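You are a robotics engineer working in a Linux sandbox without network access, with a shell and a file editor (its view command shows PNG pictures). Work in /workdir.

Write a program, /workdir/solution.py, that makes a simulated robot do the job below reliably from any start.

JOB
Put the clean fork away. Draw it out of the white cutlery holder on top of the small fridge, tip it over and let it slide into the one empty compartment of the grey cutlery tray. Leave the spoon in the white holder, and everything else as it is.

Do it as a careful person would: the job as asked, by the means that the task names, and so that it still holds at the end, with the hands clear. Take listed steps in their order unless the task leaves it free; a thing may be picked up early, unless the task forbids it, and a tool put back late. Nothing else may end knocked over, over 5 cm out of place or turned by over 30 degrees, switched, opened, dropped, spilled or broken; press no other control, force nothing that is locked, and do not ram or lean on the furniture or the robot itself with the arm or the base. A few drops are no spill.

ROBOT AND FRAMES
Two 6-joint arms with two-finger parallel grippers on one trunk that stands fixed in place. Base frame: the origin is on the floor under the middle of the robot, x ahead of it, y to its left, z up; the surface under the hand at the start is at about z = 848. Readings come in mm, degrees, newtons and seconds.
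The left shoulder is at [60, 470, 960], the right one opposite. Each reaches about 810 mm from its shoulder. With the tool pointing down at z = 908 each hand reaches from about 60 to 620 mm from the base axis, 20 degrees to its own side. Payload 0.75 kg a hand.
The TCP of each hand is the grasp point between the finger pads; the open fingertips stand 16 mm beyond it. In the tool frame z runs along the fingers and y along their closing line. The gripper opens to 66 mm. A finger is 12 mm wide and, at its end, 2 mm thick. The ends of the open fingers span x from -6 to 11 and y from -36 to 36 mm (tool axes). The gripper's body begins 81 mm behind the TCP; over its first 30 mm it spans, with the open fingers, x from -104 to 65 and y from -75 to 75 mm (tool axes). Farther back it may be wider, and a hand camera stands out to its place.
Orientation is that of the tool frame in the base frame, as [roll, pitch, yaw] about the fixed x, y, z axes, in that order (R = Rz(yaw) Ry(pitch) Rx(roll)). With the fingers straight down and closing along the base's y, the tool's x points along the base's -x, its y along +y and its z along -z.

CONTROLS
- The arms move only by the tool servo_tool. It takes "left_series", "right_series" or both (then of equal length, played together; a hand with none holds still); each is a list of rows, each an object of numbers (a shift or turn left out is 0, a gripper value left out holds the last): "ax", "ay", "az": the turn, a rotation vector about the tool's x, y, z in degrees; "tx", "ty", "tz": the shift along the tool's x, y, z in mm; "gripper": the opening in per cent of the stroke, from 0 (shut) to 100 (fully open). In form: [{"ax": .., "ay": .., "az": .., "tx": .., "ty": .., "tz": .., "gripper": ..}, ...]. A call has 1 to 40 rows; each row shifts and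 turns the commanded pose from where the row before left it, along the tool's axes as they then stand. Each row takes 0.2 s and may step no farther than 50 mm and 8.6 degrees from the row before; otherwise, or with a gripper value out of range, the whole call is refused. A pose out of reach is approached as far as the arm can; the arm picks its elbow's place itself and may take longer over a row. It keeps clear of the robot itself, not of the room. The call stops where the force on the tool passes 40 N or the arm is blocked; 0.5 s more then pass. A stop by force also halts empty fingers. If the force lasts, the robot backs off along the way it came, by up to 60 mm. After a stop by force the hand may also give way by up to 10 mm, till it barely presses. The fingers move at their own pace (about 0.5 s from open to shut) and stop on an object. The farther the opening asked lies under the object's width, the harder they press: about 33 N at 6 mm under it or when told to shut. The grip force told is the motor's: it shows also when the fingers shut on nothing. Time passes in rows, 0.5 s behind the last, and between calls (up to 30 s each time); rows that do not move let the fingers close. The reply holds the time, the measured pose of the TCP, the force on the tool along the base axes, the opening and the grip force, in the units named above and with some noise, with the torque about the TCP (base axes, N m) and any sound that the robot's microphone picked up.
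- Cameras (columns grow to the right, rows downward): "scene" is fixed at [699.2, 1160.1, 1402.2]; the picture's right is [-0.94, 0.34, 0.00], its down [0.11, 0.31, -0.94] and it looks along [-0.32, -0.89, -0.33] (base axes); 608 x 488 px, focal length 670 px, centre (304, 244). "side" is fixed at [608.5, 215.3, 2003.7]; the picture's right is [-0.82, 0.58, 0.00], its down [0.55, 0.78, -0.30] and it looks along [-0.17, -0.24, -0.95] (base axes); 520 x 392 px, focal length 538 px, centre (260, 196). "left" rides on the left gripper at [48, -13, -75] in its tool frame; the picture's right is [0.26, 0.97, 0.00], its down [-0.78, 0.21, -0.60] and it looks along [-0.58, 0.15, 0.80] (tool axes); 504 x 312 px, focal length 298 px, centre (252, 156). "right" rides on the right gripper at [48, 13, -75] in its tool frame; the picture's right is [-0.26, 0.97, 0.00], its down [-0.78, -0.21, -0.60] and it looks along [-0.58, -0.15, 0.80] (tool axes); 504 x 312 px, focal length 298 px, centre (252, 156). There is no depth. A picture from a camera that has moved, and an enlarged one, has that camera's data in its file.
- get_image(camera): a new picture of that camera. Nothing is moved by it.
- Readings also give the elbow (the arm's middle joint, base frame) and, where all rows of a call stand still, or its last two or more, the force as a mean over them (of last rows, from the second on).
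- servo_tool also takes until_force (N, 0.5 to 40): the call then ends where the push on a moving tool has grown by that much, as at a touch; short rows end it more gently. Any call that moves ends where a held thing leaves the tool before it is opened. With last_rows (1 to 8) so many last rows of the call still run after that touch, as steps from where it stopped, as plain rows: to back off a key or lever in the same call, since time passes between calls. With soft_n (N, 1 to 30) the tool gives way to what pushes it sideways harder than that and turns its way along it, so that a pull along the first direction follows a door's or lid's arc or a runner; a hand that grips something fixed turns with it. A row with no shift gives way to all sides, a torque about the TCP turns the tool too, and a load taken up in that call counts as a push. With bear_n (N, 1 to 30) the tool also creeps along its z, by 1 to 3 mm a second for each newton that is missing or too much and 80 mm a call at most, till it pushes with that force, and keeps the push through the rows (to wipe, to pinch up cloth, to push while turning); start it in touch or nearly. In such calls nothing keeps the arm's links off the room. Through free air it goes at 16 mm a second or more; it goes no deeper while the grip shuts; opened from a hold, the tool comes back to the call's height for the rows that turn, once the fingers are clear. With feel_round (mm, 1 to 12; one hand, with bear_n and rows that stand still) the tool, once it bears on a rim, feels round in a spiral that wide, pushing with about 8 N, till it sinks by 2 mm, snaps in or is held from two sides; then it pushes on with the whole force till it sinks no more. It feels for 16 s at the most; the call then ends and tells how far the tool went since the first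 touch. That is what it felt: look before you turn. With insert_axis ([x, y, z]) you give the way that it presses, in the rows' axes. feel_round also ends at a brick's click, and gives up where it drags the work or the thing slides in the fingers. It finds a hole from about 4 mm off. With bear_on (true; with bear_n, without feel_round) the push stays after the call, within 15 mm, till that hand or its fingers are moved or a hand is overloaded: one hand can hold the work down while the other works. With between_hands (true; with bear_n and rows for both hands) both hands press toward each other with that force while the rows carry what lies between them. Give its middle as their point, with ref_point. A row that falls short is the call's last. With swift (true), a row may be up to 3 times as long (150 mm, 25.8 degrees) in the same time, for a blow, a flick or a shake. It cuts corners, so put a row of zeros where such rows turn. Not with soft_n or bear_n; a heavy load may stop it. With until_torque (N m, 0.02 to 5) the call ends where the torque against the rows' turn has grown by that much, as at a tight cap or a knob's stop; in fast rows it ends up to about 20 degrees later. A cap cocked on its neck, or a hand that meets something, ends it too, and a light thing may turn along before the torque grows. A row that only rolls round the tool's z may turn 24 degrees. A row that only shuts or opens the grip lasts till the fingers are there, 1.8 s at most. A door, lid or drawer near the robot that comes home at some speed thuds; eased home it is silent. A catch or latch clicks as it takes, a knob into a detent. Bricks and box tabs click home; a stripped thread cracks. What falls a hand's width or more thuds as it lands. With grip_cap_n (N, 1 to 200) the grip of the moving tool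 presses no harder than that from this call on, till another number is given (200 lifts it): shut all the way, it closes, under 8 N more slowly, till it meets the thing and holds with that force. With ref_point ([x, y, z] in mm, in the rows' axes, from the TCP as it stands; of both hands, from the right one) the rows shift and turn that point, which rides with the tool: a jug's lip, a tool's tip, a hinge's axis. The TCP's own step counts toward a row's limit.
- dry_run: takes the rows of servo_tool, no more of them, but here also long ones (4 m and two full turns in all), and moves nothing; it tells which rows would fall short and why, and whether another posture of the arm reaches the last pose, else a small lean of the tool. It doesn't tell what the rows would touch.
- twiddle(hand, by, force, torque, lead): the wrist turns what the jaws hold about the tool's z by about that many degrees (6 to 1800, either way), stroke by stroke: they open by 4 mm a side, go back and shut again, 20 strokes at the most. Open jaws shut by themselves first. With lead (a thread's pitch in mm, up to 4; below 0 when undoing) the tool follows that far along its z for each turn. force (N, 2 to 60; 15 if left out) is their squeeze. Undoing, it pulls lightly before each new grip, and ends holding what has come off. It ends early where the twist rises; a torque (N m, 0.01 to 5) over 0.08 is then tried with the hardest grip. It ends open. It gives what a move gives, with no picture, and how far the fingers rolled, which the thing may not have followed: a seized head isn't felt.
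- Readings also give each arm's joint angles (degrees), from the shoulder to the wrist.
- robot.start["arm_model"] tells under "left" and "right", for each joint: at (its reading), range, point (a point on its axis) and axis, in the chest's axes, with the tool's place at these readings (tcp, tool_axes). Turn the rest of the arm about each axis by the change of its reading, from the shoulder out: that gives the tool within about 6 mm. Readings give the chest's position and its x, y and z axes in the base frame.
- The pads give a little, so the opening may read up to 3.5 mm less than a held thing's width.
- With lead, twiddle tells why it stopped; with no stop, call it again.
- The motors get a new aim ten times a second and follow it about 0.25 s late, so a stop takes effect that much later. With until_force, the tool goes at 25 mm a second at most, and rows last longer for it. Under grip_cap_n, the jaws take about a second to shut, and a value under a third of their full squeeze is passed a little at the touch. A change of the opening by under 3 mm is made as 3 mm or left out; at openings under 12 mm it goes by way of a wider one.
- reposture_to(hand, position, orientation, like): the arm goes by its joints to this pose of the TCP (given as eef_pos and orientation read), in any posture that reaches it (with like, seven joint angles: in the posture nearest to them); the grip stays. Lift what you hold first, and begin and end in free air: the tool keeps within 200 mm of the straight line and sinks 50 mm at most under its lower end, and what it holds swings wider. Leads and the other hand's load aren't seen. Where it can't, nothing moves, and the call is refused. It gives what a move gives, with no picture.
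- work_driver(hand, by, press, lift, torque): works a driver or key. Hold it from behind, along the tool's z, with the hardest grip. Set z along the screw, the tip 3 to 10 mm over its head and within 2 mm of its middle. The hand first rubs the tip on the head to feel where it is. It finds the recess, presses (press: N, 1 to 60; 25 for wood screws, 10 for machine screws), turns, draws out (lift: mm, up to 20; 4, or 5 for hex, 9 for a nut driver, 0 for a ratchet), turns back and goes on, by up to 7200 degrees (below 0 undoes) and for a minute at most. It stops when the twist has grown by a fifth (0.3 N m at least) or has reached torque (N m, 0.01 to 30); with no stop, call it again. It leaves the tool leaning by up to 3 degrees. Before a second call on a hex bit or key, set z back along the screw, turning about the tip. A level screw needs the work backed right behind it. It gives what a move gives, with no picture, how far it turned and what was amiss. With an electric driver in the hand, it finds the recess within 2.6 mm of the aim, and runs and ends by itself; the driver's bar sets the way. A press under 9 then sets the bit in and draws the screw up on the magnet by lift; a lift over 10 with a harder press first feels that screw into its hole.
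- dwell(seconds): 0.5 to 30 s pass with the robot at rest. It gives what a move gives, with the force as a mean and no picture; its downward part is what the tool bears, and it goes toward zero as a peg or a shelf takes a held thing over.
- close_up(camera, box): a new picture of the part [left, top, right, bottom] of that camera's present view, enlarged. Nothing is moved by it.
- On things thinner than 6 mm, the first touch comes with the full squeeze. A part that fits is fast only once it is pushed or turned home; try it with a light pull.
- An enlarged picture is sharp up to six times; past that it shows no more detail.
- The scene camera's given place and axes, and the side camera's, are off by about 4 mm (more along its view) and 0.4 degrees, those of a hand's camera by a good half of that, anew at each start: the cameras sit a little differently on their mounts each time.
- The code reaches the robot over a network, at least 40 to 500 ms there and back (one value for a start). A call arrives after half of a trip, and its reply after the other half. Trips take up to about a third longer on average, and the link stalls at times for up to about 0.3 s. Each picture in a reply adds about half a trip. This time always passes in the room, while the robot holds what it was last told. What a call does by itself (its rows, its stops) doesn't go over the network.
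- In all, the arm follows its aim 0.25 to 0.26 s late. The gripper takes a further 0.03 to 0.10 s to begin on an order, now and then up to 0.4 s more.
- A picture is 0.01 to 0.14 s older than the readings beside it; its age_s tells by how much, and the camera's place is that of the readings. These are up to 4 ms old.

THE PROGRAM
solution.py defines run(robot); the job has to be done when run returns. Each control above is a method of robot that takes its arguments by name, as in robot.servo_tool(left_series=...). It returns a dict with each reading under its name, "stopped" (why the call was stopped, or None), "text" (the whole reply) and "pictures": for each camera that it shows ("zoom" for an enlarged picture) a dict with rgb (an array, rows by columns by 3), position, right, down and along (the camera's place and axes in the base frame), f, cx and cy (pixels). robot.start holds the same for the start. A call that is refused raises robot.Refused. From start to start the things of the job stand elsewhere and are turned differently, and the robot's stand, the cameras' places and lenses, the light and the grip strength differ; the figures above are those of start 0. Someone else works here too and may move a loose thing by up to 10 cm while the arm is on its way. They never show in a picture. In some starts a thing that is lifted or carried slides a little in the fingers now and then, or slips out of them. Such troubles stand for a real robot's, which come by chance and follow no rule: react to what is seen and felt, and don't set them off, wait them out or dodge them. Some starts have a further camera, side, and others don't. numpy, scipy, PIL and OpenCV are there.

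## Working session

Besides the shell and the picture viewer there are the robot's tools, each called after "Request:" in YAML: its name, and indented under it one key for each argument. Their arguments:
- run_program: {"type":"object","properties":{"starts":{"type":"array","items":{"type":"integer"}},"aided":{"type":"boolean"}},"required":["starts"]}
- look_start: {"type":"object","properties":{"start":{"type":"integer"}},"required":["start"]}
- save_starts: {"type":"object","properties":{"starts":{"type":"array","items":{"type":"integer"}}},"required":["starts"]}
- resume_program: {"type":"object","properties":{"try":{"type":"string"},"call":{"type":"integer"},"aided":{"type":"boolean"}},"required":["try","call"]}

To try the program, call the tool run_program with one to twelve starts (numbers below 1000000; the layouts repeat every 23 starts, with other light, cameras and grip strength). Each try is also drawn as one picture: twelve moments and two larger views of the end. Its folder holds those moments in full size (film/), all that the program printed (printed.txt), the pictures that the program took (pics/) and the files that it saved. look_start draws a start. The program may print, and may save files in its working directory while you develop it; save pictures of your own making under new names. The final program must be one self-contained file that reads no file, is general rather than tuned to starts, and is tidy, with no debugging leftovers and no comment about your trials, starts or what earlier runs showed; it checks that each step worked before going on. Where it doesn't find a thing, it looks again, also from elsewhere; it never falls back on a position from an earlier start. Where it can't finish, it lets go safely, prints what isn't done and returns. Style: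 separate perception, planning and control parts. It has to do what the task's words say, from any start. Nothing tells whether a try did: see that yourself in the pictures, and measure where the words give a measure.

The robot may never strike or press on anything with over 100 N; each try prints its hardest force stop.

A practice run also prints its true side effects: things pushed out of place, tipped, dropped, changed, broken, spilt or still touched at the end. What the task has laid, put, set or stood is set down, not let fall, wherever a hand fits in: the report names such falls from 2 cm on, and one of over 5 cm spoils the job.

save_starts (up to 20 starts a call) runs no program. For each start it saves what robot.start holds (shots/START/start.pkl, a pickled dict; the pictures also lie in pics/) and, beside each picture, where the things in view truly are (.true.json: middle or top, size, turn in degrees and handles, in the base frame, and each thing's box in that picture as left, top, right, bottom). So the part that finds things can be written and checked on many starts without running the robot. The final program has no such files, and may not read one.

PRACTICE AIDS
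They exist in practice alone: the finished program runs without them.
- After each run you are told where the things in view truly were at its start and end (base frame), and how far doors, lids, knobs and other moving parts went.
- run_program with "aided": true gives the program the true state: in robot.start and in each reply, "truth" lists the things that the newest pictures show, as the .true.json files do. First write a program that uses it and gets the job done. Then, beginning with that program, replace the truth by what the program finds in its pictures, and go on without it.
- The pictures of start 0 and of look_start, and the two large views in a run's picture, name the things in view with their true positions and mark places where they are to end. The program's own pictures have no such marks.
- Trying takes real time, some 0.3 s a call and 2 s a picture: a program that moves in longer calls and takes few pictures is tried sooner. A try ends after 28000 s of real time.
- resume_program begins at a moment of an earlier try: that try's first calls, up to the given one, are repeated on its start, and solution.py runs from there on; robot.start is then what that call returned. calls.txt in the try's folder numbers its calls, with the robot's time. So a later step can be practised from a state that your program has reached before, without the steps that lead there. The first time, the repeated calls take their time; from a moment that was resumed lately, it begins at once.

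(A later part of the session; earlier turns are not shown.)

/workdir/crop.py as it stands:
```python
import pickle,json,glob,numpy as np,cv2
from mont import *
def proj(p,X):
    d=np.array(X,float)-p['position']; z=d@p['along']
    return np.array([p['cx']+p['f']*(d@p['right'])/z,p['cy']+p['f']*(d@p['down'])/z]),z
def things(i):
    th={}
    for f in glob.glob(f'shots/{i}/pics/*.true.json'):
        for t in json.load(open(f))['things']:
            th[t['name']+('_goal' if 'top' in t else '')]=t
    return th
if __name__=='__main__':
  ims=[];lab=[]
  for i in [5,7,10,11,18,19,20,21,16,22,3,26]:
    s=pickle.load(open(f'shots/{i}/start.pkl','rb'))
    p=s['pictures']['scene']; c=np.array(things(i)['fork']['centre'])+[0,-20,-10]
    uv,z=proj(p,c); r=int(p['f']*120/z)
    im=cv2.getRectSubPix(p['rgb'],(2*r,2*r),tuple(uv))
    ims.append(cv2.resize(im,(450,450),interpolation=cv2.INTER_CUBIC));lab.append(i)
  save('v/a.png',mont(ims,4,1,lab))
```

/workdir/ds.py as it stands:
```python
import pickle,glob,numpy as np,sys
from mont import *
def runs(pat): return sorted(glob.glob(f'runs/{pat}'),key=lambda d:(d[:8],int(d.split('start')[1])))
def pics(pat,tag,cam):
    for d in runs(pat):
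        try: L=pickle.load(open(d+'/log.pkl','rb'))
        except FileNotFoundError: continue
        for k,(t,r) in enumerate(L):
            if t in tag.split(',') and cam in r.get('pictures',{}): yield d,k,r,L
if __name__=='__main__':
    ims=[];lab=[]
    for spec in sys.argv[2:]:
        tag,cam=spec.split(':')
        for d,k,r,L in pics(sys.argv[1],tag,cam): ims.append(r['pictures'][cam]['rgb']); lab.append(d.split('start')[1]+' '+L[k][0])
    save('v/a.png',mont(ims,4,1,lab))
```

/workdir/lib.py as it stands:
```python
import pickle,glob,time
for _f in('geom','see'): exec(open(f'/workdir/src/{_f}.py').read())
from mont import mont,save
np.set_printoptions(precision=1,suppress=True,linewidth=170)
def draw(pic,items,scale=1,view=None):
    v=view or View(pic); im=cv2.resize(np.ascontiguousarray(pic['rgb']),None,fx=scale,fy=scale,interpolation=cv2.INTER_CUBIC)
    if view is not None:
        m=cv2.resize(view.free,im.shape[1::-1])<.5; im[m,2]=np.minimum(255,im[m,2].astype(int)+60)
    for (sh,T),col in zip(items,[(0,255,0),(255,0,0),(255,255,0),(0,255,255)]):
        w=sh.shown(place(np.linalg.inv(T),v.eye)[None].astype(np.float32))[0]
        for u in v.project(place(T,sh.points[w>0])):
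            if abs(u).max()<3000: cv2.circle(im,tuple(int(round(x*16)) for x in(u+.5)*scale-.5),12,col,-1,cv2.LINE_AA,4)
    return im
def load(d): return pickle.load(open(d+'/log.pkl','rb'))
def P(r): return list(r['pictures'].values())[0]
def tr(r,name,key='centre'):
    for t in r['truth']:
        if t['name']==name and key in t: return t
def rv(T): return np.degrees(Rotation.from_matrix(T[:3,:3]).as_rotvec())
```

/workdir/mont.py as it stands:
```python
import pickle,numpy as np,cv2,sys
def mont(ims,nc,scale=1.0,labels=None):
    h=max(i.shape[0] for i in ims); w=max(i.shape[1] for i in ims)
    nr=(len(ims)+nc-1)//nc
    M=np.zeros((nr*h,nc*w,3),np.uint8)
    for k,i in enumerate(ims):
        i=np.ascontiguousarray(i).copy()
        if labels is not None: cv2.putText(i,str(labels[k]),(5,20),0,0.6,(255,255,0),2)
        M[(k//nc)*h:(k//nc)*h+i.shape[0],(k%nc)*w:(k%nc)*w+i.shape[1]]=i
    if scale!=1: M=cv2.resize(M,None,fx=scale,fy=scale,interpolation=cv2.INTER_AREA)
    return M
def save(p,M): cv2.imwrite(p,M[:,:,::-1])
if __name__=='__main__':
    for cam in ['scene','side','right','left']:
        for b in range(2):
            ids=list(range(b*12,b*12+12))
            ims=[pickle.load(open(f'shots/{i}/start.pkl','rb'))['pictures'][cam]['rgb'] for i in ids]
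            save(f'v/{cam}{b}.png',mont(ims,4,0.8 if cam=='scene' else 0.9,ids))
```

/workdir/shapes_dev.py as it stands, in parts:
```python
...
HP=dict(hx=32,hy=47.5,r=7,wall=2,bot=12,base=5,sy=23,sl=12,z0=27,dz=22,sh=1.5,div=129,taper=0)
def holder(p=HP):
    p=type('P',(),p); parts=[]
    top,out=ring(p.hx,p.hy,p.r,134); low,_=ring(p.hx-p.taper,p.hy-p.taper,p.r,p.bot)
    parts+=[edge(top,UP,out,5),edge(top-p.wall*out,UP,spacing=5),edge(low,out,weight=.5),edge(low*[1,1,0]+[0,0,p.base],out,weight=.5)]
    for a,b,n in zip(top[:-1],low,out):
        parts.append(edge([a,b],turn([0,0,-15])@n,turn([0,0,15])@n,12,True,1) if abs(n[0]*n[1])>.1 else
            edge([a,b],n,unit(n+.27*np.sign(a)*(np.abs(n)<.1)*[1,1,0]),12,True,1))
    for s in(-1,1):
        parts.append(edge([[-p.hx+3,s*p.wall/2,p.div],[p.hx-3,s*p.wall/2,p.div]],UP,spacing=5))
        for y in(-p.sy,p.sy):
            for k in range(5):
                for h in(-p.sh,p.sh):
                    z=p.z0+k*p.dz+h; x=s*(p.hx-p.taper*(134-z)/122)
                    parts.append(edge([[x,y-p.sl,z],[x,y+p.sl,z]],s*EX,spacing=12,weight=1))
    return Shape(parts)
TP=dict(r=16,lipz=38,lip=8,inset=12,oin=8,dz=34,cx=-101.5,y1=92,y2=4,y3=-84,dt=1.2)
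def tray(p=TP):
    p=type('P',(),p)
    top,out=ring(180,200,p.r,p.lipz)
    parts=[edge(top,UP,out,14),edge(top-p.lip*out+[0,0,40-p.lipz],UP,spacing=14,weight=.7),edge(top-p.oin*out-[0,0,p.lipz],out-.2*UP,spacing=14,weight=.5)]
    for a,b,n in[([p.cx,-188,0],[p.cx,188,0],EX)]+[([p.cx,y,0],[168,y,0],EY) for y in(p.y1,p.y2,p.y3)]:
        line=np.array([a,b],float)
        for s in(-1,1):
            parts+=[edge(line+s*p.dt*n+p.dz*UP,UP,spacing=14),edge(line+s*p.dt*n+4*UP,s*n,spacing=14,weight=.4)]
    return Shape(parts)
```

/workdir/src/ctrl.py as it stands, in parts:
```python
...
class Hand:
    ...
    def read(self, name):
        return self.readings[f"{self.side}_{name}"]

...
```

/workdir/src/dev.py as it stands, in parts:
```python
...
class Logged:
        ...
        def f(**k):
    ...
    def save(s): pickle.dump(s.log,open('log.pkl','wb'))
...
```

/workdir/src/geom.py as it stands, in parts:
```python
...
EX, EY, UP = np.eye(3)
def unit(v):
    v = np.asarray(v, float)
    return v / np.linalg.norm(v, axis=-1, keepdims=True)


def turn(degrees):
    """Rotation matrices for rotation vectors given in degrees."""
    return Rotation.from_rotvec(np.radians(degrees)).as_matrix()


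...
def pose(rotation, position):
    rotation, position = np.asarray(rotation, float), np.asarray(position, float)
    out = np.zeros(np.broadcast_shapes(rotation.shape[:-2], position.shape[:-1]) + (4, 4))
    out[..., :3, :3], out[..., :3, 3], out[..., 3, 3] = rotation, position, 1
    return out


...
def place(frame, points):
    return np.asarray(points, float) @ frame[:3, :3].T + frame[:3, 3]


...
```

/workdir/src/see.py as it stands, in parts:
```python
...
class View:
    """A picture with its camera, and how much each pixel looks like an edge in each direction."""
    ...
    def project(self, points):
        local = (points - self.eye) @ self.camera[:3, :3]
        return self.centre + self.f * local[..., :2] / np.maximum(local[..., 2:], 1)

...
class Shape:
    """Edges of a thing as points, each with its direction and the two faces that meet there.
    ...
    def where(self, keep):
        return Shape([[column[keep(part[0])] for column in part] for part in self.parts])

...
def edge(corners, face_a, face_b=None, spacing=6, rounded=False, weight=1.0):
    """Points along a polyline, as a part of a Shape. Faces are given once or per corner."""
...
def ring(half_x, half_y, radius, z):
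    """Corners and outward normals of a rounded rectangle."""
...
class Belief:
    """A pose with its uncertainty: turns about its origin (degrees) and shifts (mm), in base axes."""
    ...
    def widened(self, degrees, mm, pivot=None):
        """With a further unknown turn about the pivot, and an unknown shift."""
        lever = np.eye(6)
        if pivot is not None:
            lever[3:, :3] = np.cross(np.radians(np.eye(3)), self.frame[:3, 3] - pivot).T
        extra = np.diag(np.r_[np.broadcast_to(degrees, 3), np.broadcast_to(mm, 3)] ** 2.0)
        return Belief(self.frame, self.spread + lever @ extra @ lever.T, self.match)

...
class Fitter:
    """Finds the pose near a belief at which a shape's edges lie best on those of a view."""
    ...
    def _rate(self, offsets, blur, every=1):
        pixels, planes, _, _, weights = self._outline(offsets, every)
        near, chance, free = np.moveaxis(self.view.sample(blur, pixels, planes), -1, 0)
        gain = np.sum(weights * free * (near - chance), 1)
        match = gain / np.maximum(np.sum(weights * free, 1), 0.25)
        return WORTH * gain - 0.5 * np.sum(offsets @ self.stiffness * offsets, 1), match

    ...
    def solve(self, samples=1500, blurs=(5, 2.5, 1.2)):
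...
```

View /workdir/v/a.png

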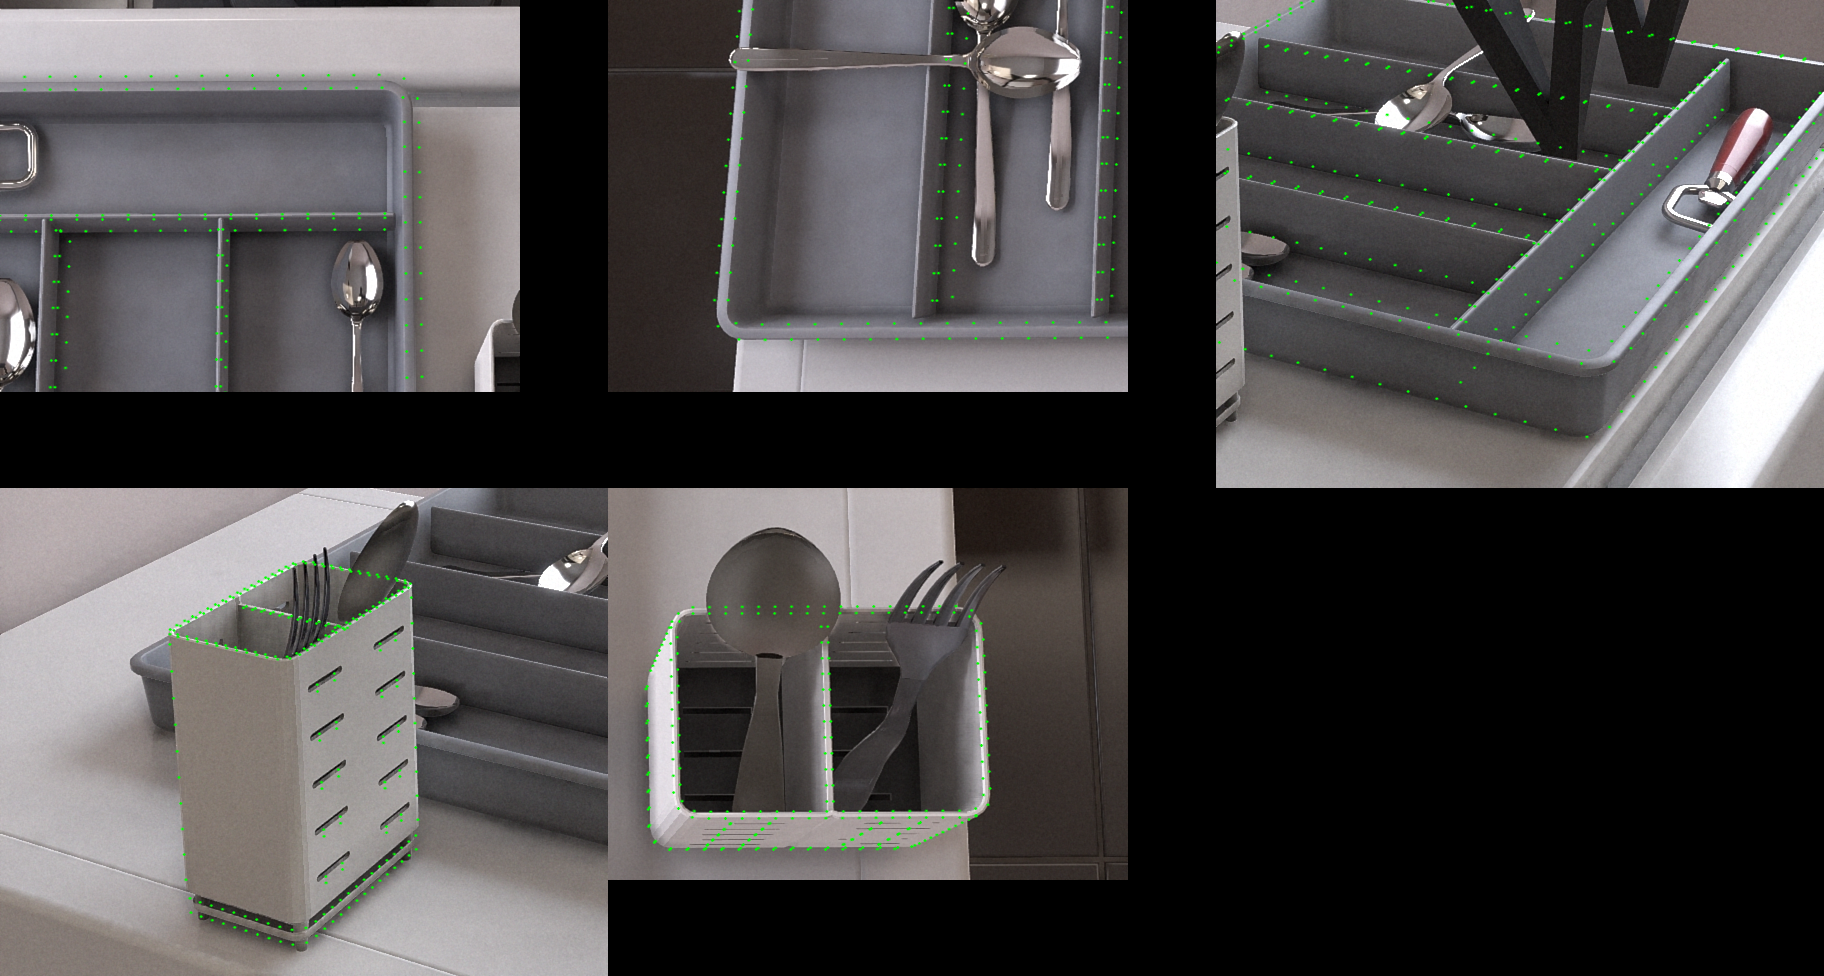

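```bash
cd /workdir; cat > t9.py <<'E'
from lib import *
L=load('runs/004_start19')
def rect(p,z,c,half,res):
    v=View(p); g=np.arange(-half,half,res); X,Y=np.meshgrid(g,g,indexing='ij')
    uv=v.project(np.dstack([X+c[0],Y+c[1],X*0+z])).astype(np.float32)
    return cv2.remap(p['rgb'],uv[...,0],uv[...,1],cv2.INTER_LINEAR),g
for z in(889,884):
    im=0
    for k in range(1,5):
        a,g=rect(P(L[k][1]),z,(541,-170),220,.5); im=np.maximum(im,a)
    G=im.mean(2)
    for name,prof in(('y',G[(g>135)&(g<150)].mean(0)),('y',G[(g>-95)&(g<-88)].mean(0)),('x',G[:,(g>20)&(g<70)].mean(1))):
        d=np.gradient(cv2.GaussianBlur(prof,(0,0),1).ravel()); print(z,name,[(float(g[i]),int(d[i]*2)) for i in range(1,len(d)-1) if abs(d[i])>1.6 and abs(d[i])>=max(abs(d[i-1]),abs(d[i+1]))])
E
python3 t9.py
```

```text
889 y [(-197.5, 80), (-192.0, -45), (-176.0, -3), (-170.0, 7), (-155.0, 3), (-96.5, -3), (-94.0, 30), (-92.0, -48), (-83.5, -5), (-81.5, -9), (-77.5, 5), (-63.5, 53), (-61.5, -43), (-59.0, 5), (-55.0, 5), (-52.0, -16), (-48.5, 12), (-1.0, -4), (1.0, 31), (3.0, -42), (7.5, -3), (10.5, -13), (13.5, 5), (93.0, -4), (96.0, 33), (98.0, -41), (102.5, -20), (106.0, 3), (114.0, -3), (118.0, 43), (123.0, -4), (126.0, -36), (129.5, 5), (132.0, 4), (144.0, -4), (146.5, 43), (152.0, -3), (155.0, -38), (158.5, 12), (185.0, -3), (187.0, 19), (189.5, -10), (192.0, 9), (194.5, 7), (196.0, -14), (200.5, -8), (204.5, 5)]
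889 y [(-197.5, 90), (-192.0, -57), (-187.5, -4), (-184.5, -4), (-94.0, 54), (-92.0, -51), (-87.5, -6), (-81.0, -5), (1.0, 65), (3.0, -52), (6.5, -9), (10.5, -6), (96.0, 64), (98.0, -49), (102.5, -16), (186.5, 8), (191.5, 18), (196.5, -9), (200.0, -12), (202.0, 4), (205.0, 5), (207.5, 3)]
889 x [(-218.0, 49), (-215.5, 4), (-212.5, 10), (-211.0, -13), (-178.5, -7), (-176.5, -15), (-174.5, 3), (-173.0, 3), (-170.5, -34), (-158.0, -5), (-155.5, 3), (-152.0, 9), (-104.5, -3), (-102.0, 24), (-100.0, -34), (-95.0, -5), (-92.0, -11), (-88.5, 5), (-5.5, -58), (2.5, 57), (165.0, -3), (167.5, -3), (171.0, 7), (173.0, 8), (177.0, 10), (179.0, -5), (182.0, -9), (184.0, 4), (186.0, 5), (189.0, 5), (209.0, -104)]
884 y [(-199.5, 80), (-194.0, -45), (-178.0, -3), (-172.0, 6), (-156.5, 3), (-97.5, -3), (-95.5, 29), (-93.5, -48), (-85.0, -5), (-82.5, -9), (-79.0, 5), (-65.0, 54), (-63.0, -43), (-60.5, 5), (-58.5, -3), (-56.0, 5), (-53.0, -16), (-49.5, 12), (-2.0, -4), (0.0, 31), (2.0, -42), (7.0, -3), (9.5, -13), (13.0, 5), (92.5, -4), (95.5, 34), (97.5, -42), (102.0, -20), (105.5, 3), (114.0, -3), (118.0, 47), (123.0, -4), (126.0, -37), (129.5, 5), (131.5, 4), (144.0, -4), (146.5, 46), (148.0, -6), (152.0, -3), (154.5, -38), (158.5, 12), (185.0, -3), (187.0, 20), (189.5, -10), (192.0, 9), (194.5, 7), (196.0, -14), (200.5, -9), (205.0, 5), (207.0, 4)]
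884 y [(-199.5, 90), (-194.0, -57), (-190.0, -4), (-186.5, -3), (-181.5, -3), (-95.5, 54), (-93.5, -51), (-89.0, -6), (-82.5, -6), (0.0, 65), (2.0, -51), (5.5, -10), (9.5, -9), (95.5, 67), (97.5, -51), (102.0, -19), (187.0, 11), (189.5, -3), (193.0, 19), (196.5, -9), (200.0, -11), (202.0, 4), (205.0, 5)]
884 x [(-219.5, 16), (-217.5, 4), (-214.0, 11), (-212.5, -14), (-180.5, -7), (-178.0, -16), (-176.0, 3), (-174.5, 3), (-172.0, -34), (-159.5, -5), (-156.5, 3), (-153.5, 9), (-106.0, -3), (-103.0, 25), (-101.0, -34), (-96.0, -5), (-93.0, -11), (-89.5, 5), (-6.5, -57), (2.0, 58), (165.5, -3), (168.0, -3), (171.0, 7), (173.0, 8), (177.0, 10), (179.5, -5), (182.5, -9), (184.5, 4), (186.5, 5), (189.5, 5), (209.5, -106)]
```

```bash
cd /workdir; python3 - <<'E'
s=open('shapes_dev.py').read()
s=s.replace("TP=dict(r=16,lipz=38,lip=8,inset=12,oin=8,dz=34,cx=-101.5,y1=92,y2=4,y3=-84,dt=1.2)","TP=dict(hx=178.5,hy=198,r=16,lipz=38,lip=6,oin=8,dz=34,cx=-104,y1=95,dt=1.1,fl=4)").replace("ring(180,200,","ring(p.hx,p.hy,").replace("(p.y1,p.y2,p.y3)","(p.y1,0,-p.y1)").replace("+4*UP","+p.fl*UP")
open('shapes_dev.py','w').write(s)
E
cat > t10.py <<'E'
from shapes_dev import *
from crop import things
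import sys
from ds import pics
kind=sys.argv[1]; make,par=(tray,dict(TP)) if kind=='tray' else (holder,dict(HP))
name='cutlery '+kind; dz=20 if kind=='tray' else 67
data=[]
L=load('runs/004_start19')
for k in(range(1,6) if kind=='tray' else (6,7,6,7)):
    v=View(P(L[k][1])); data.append([v,Belief(pose(np.eye(3),[541,-170 if k<6 else 110,850]),[.2,.2,.3,1,1,1]).widened(.4,3,v.eye),(8,4,2)])
for i in range(0,20,2 if kind=='tray' else 5):
    s=pickle.load(open(f'shots/{i}/start.pkl','rb')); th=things(i)
    if name not in th: continue
    for c in('side','scene'):
        v=View(s['pictures'][c]); data.append([v,Belief(pose(np.eye(3),np.array(th[name]['centre'])-[0,0,dz]),[.2,.2,.3,1,1,1]).widened(.4,3,v.eye),(4,2,1)])
for d,k,r,L in pics('009_start[12469]','survey' if kind=='tray' else 'survey,L110,L45','right' if kind=='tray' else 'left'):
    v=View(P(r)); data.append([v,Belief(pose(np.eye(3),np.array(tr(r,name)['centre'])-[0,0,dz]),[.2,.2,.3,1,1,1]).widened(3,6,v.eye-60*v.camera[:3,2]),(5,2.5,1.2)])
for it in range(3):
    sh=make(par); fits=[]
    for v,b,bl in data: fits.append(Fitter(v,sh,b).solve(600,bl)); v._evidence={bl[-1]:v._evidence[bl[-1]]}
    print(np.array([f.match*100 for f in fits]).round())
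    def sc(p):
        sh=make(p); return sum(Fitter(v,sh,f)._rate(np.zeros((1,6)),bl[-1])[0][0] for (v,b,bl),f in zip(data,fits))
    for k in par:
        c=[-2,-1,-.5,-.25,0,.25,.5,1,2]; par[k]+=c[int(np.argmax([sc({**par,k:par[k]+d}) for d in c]))]
    print(par,sc(par))
E
(python3 t10.py tray > v/t.txt &  python3 t10.py holder > v/h.txt; wait); cat v/t.txt v/h.txt
```

```text
[43. 35. 40. 28. 38. 42. 34. 28. 37. 39. 35. 44. 20. 36. 24. 48. 35. 42. 38. 38. 35. 37. 38. 36. 37. 35. 43. 37. 38. 42.]
{'hx': 178.75, 'hy': 198.25, 'r': 16.25, 'lipz': 37.75, 'lip': 5.5, 'oin': 8.25, 'dz': 34.5, 'cx': -104.25, 'y1': 95.25, 'dt': 0.10000000000000009, 'fl': 2} 581.9299712181091
[44. 37. 42. 32. 41. 44. 34. 29. 37. 41. 37. 46. 21. 38. 25. 49. 37. 43. 38. 39. 36. 40. 43. 38. 38. 38. 44. 40. 40. 43.]
{'hx': 178.75, 'hy': 198.25, 'r': 16.75, 'lipz': 38.0, 'lip': 5.0, 'oin': 8.25, 'dz': 34.75, 'cx': -104.5, 'y1': 95.25, 'dt': 0.10000000000000009, 'fl': 0} 591.5774435997009
[43. 37. 41. 34. 41. 44. 35. 29. 38. 41. 38. 46. 22. 38. 25. 49. 38. 44. 37. 39. 37. 41. 44. 39. 38. 39. 44. 40. 41. 44.]
{'hx': 178.75, 'hy': 198.25, 'r': 16.75, 'lipz': 38.0, 'lip': 4.75, 'oin': 8.25, 'dz': 35.0, 'cx': -104.5, 'y1': 95.25, 'dt': 0.10000000000000009, 'fl': 0} 593.4989075660706
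[38. 29. 38. 29. 35. 25. 34. 35. 34. 32. 30. 29. 42. 30. 15. 40. 35. 36. 43. 39. 33. 39. 35. 29. 33. 34. 29.]
{'hx': 32, 'hy': 47.5, 'r': 7.5, 'wall': 1.75, 'bot': 12.25, 'base': 7, 'sy': 25, 'sl': 10, 'z0': 29, 'dz': 22, 'sh': -0.5, 'div': 129.5, 'taper': 0} 553.983907699585
[46. 29. 46. 29. 35. 26. 34. 36. 35. 33. 30. 29. 44. 29. 16. 41. 36. 36. 46. 39. 35. 41. 36. 29. 36. 35. 29.]
{'hx': 32, 'hy': 47.5, 'r': 7.5, 'wall': 1.5, 'bot': 14.25, 'base': 9, 'sy': 25.5, 'sl': 8, 'z0': 29, 'dz': 22, 'sh': 0.0, 'div': 129.75, 'taper': 0} 563.6398487091064
[45. 32. 45. 32. 36. 27. 36. 39. 37. 33. 30. 29. 43. 32. 30. 41. 37. 36. 45. 41. 35. 40. 36. 29. 35. 36. 29.]
{'hx': 32, 'hy': 47.5, 'r': 7.25, 'wall': 1.5, 'bot': 15.25, 'base': 11, 'sy': 27.5, 'sl': 6, 'z0': 28.5, 'dz': 22, 'sh': 0.0, 'div': 130.0, 'taper': 0} 578.692232131958
```

```bash
cd /workdir; cat >> shapes_dev.py <<'E'
TP=dict(hx=178.75,hy=198.25,r=16.5,lipz=38,lip=5.5,oin=8,dz=35,cx=-104.5,y1=95.25,dt=0,fl=3)
HP=dict(hx=32,hy=47.5,r=7.5,wall=1.75,bot=12.5,base=7,sy=24,sl=11,z0=29,dz=22,sh=0,div=130,taper=0)
ZX=[-86,-60,-30,-10,4,22,42,55,70,86]; WX=[-86,-83,-76,-60,-30,0,10,22,28,35,44]
FP={**{f'z{i}':v for i,v in enumerate([-5,-2,1.5,4,5,0,-5,-5,-1,5])},**{f'w{i}':v for i,v in enumerate([2.5,5.5,7,7.5,6,3.2,3,4,8,11.5,12.5])},'th':1.1,'root':44,'ty':10,'tw':1.8,'tw2':.7}
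def blade(xs,ys,ws,zf,th,spacing,weight=1):
    xs=np.array(xs,float); x=np.union1d(xs,[v for v in ZX if xs[0]<v<xs[-1]]); y=np.interp(x,xs,ys); w=np.interp(x,xs,ws); z=zf(x)
    n=unit(np.column_stack([-np.gradient(z,x),0*x,1+0*x])); parts=[]
    for s in(-1,1):
        side=unit(np.column_stack([-np.gradient(w,x),s+0*x,0*x]))
        for u in(-1,1): parts.append(edge(np.column_stack([x,y+s*w,z])+u*th*n,side,u*n,spacing,True,weight))
    return parts
def fork(p=FP):
    zf=lambda x:np.interp(x,ZX,[p[f'z{i}'] for i in range(len(ZX))]); W=[p[f'w{i}'] for i in range(len(WX))]
    parts=blade(WX,np.zeros(len(WX)),W,zf,p['th'],3)
    parts.append(edge([[-86,-W[0],zf(-86)],[-86,W[0],zf(-86)]],UP,-UP,2))
    for k in(-1,-1/3,1/3,1): parts+=blade([p['root'],86],[k*(W[-1]-p['tw']),k*p['ty']],[p['tw'],p['tw2']],zf,p['th']*.8,4,.7)
    return Shape(parts)
E
cat > t11.py <<'E'
from shapes_dev import *
par=dict(FP); data=[]
def fpose(c,a,n): n=unit(n-a*(a@n)); return pose(np.column_stack([a,np.cross(n,a),n]),c)
def tax(t): a,e=np.radians([t['yaw'],min(t['tilt'],180-t['tilt'])]); return np.array([np.cos(a)*np.cos(e),np.sin(a)*np.cos(e),np.sin(e)])
L=load('runs/008_start19')
for k in(5,6,7,11,12,13,17,19,23,25):
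    r=L[k][1]; t=tr(r,'fork'); v=View(P(r)); z=3 if 'zoom' in r['pictures'] else 1
    data.append([v,Belief(fpose(t['centre'],tax(t),EX),[3,3,6,1,1,1]).widened(3,5,v.eye-60*v.camera[:3,2]),(5*z,2.5*z,1.2*z**.5),P(r)])
L=load('runs/007_start19'); r=L[55][1]; v=View(P(r)); t=tr(r,'fork')
data.append([v,Belief(pose(turn([0,0,t['yaw']])@turn([180,0,0]),t['centre']),[1,1,1,3,3,2]),(5,2.5,1.2),P(r)])
L=load('runs/004_start19')
for k in(6,7):
    r=L[k][1]; v=View(P(r)); t=tr(r,'fork')
    data.append([v,Belief(fpose(t['centre'],tax(t),EX),[2,2,8,3,3,3]),(8,4,2),P(r)])
full={1:0,2:0,4:3,5:3,7:6,9:8}
for it in range(3):
    sh=fork(par); fits=[]
    for i,(v,b,bl,_) in enumerate(data):
        if i in full: b=Belief(fits[full[i]].frame,[.1]*3+[.15]*3)
        fits.append(Fitter(v,sh if i!=11 else sh.where(lambda p:p[:,0]>42),b).solve(2000 if i not in full else 100,bl)); v._evidence={bl[-1]:v._evidence[bl[-1]]}
    print(np.array([f.match*100 for f in fits]).round())
    def sc(p):
        sh=fork(p); return sum(Fitter(v,sh if i!=11 else sh.where(lambda p:p[:,0]>42),f)._rate(np.zeros((1,6)),bl[-1])[0][0] for i,((v,b,bl,_),f) in enumerate(zip(data,fits)))
    for k in par:
        if k in('th','tw','tw2'): continue
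        c=[-1.5,-.7,-.3,0,.3,.7,1.5]; par[k]=round(par[k]+c[int(np.argmax([sc({**par,k:par[k]+d}) for d in c]))],1)
    print(par,sc(par))
save('v/a.png',mont([draw(d[3],[(fork(par),f.frame)]) for d,f in zip(data,fits)][:][1:],4))
for i in(11,12): print(fits[i].frame)
E
python3 t11.py
```

```text
[33. 47. 33. 29. 43. 38. 22.  7. 27. 17. 26. 11. 26.]
{'z0': -5, 'z1': -2.7, 'z2': 0.8, 'z3': 5.5, 'z4': 5.3, 'z5': 1.5, 'z6': -5.3, 'z7': -4.7, 'z8': -1.7, 'z9': 3.5, 'w0': 2.5, 'w1': 5.5, 'w2': 7, 'w3': 7.2, 'w4': 6, 'w5': 3.5, 'w6': 2.7, 'w7': 3.7, 'w8': 8, 'w9': 11.8, 'w10': 12.2, 'th': 1.1, 'root': 45.5, 'ty': 9.3, 'tw': 1.8, 'tw2': 0.7} 163.69283771514893
[36. 49. 38. 31. 47. 42. 28. 22. 33. 30. 28. 12. 32.]
{'z0': -4.3, 'z1': -3.0, 'z2': 0.5, 'z3': 5.2, 'z4': 5.6, 'z5': 1.5, 'z6': -5.3, 'z7': -4.7, 'z8': -2.0, 'z9': 3.5, 'w0': 2.5, 'w1': 6.2, 'w2': 7, 'w3': 7.2, 'w4': 5.7, 'w5': 3.5, 'w6': 2.7, 'w7': 3.7, 'w8': 7.7, 'w9': 11.8, 'w10': 12.2, 'th': 1.1, 'root': 45.5, 'ty': 9.3, 'tw': 1.8, 'tw2': 0.7} 175.48793506622314
[37. 48. 38. 31. 46. 43. 29. 23. 34. 32. 28. 11. 34.]
{'z0': -4.3, 'z1': -3.0, 'z2': 0.2, 'z3': 5.2, 'z4': 5.9, 'z5': 1.5, 'z6': -5.3, 'z7': -4.7, 'z8': -2.0, 'z9': 3.5, 'w0': 2.5, 'w1': 6.2, 'w2': 7, 'w3': 7.2, 'w4': 5.7, 'w5': 3.5, 'w6': 2.7, 'w7': 3.7, 'w8': 7.7, 'w9': 11.8, 'w10': 12.2, 'th': 1.1, 'root': 45.5, 'ty': 9.6, 'tw': 1.8, 'tw2': 0.7} 176.86668920516968
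[[ -0.4  -0.    0.9 538.1]
 [  0.2  -1.    0.  138.3]
 [  0.9   0.2   0.4 946.6]
 [  0.    0.    0.    1. ]]
[[ -0.4  -0.    0.9 537. ]
 [  0.1  -1.    0.  137.4]
 [  0.9   0.1   0.4 946.9]
 [  0.    0.    0.    1. ]]
```

View /workdir/v/a.png

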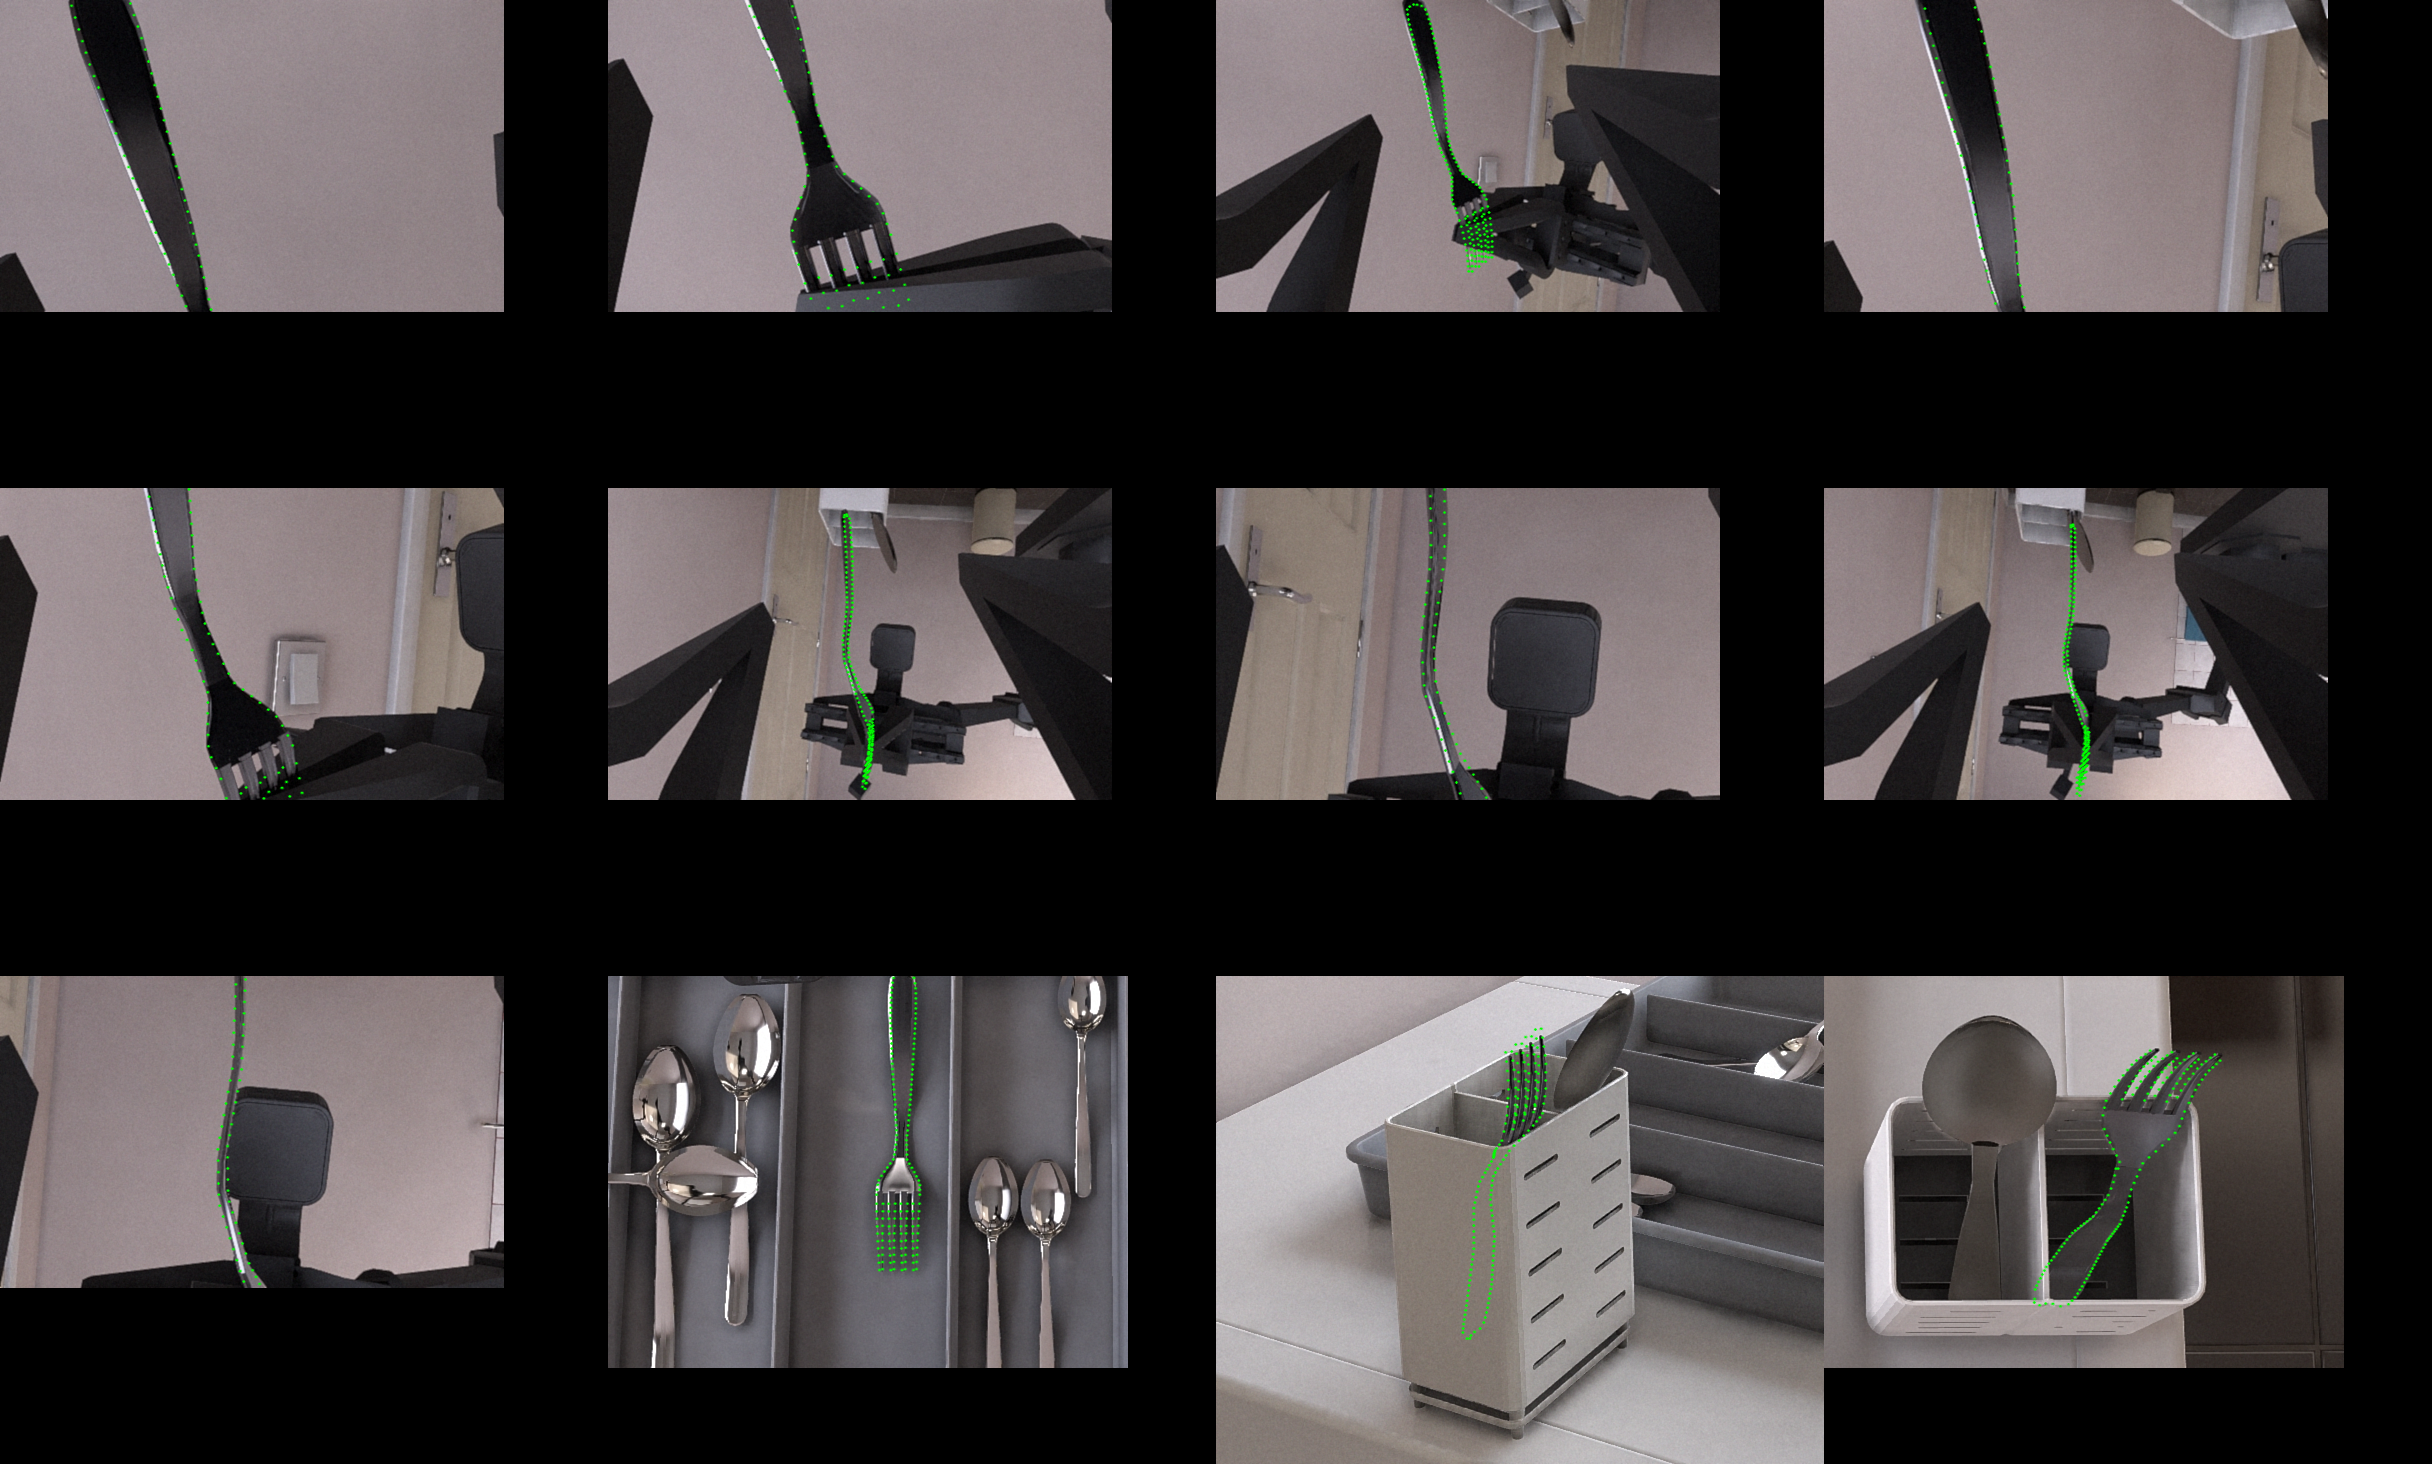

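```bash
cd /workdir; cat > t12.py <<'E'
from shapes_dev import *
def rect(p,T,res=.125,hx=100,hy=18):
    v=View(p); X,Y=np.meshgrid(np.arange(-hx,hx,res),np.arange(-hy,hy,res))
    uv=v.project(place(T,np.dstack([X,Y,X*0]))).astype(np.float32)
    im=cv2.remap(p['rgb'],uv[...,0],uv[...,1],cv2.INTER_CUBIC); im=np.clip(im*1.6,0,255).astype(np.uint8)
    for x in range(-hx,hx,10): u=int((x+hx)/res); cv2.line(im,(u,0),(u,25),(255,255,0),1); cv2.putText(im,str(x),(u+2,18),0,.5,(255,255,0))
    for y in range(-15,16,5): u=int((y+hy)/res); im[u,::8]=(0,255,0)
    return im
L=load('runs/007_start19'); r=L[55][1]; t=tr(r,'fork'); ims=[rect(P(r),pose(turn([0,0,t['yaw']]),np.array(t['centre'])+[3,1.5,0]))]
def fpose(c,a,n): n=unit(n-a*(a@n)); return pose(np.column_stack([a,np.cross(n,a),n]),c)
def tax(t): a,e=np.radians([t['yaw'],min(t['tilt'],180-t['tilt'])]); return np.array([np.cos(a)*np.cos(e),np.sin(a)*np.cos(e),np.sin(e)])
L=load('runs/008_start19'); r=L[5][1]; t=tr(r,'fork'); v=View(P(r))
f=Fitter(v,fork(),Belief(fpose(t['centre'],tax(t),EX),[3,3,6,1,1,1]).widened(3,5,v.eye-60*v.camera[:3,2])).solve()
ims+=[rect(P(L[k][1]),f.frame) for k in(5,7,8)]
save('v/a.png',np.vstack(ims))
E
python3 t12.py
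```

```text
(no output)
```

View /workdir/v/a.png

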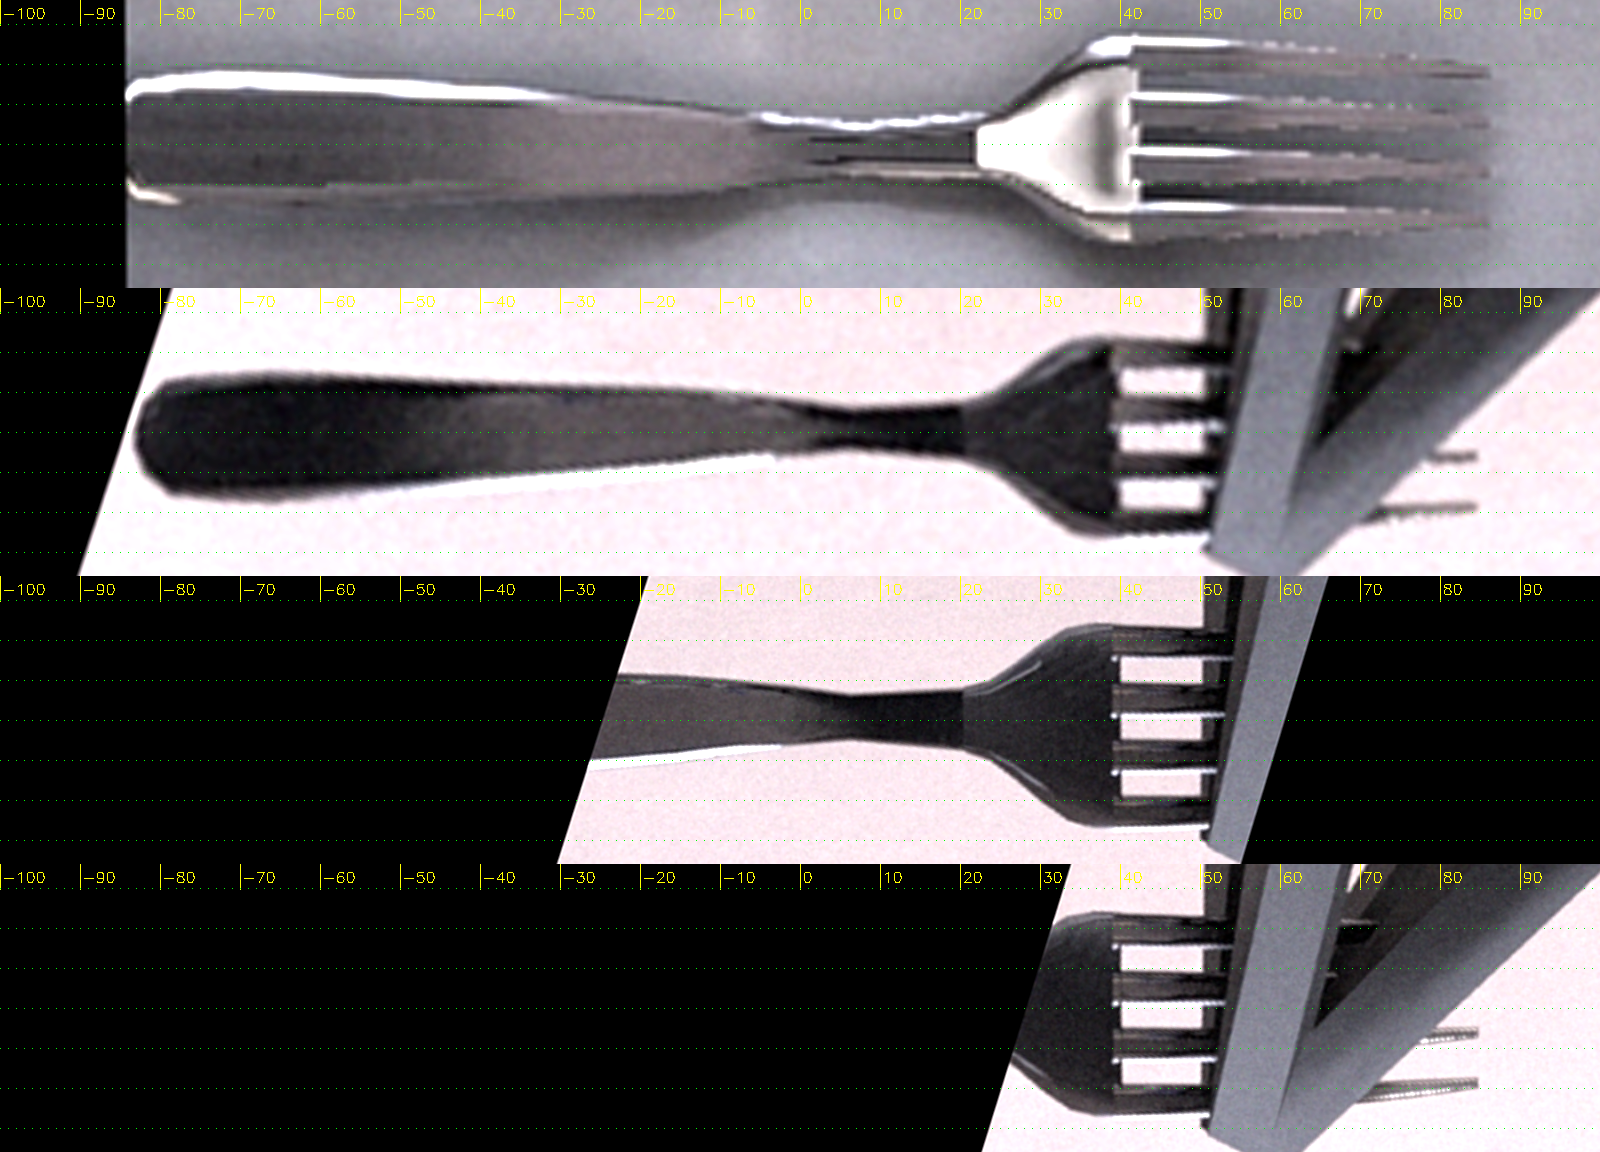

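```bash
cd /workdir; cat >> shapes_dev.py <<'E'
ZX=[-86,-60,-35,-10,5,22,38,48,60,72,86]; WX=[-86,-84,-80,-70,-55,-30,-10,7,22,26,32,36,41]
FP={**{f'z{i}':v for i,v in enumerate([-4.3,-3,0,5,5.9,1.5,-4.5,-5.3,-4,-1.5,4])},**{f'w{i}':v for i,v in enumerate([2.5,5,7.2,8,7.6,6.2,4.6,2.9,3.7,5.2,10,12,12.5])},'th':1.0,'root':41,'ty':9.75,'tw':1.9,'tw2':.65}
E
sed -i "s/if k in('th','tw','tw2'): continue/if k[0]!='z': continue/; s/fork(par),f.frame/fork(par),f.frame/; s/^for i in(11,12).*//" t11.py; sed -i 's/^    print(par,sc(par))/    print([v for k,v in par.items() if k[0]=="z"],sc(par))/' t11.py; python3 t11.py
```

```text
[37. 47. 37. 31. 48. 40. 27. 22. 33. 32. 27. 12. 33.]
[-4.3, -2.7, -0.7, 5, 5.6, 1.5, -4.8, -5.0, -3.3, -1.2, 3.7] 179.74629592895508
[37. 47. 37. 32. 49. 39. 30. 29. 35. 35. 27. 15. 35.]
[-4.3, -2.7, -1.0, 4.7, 5.6, 1.8, -4.8, -5.0, -3.0, -1.2, 2.2] 183.51836252212524
[38. 47. 37. 32. 49. 40. 31. 31. 36. 37. 27. 14. 34.]
[-4.3, -2.7, -1.0, 4.7, 5.6, 1.8, -4.8, -5.0, -3.3, -1.2, 2.2] 184.66651582717896
```

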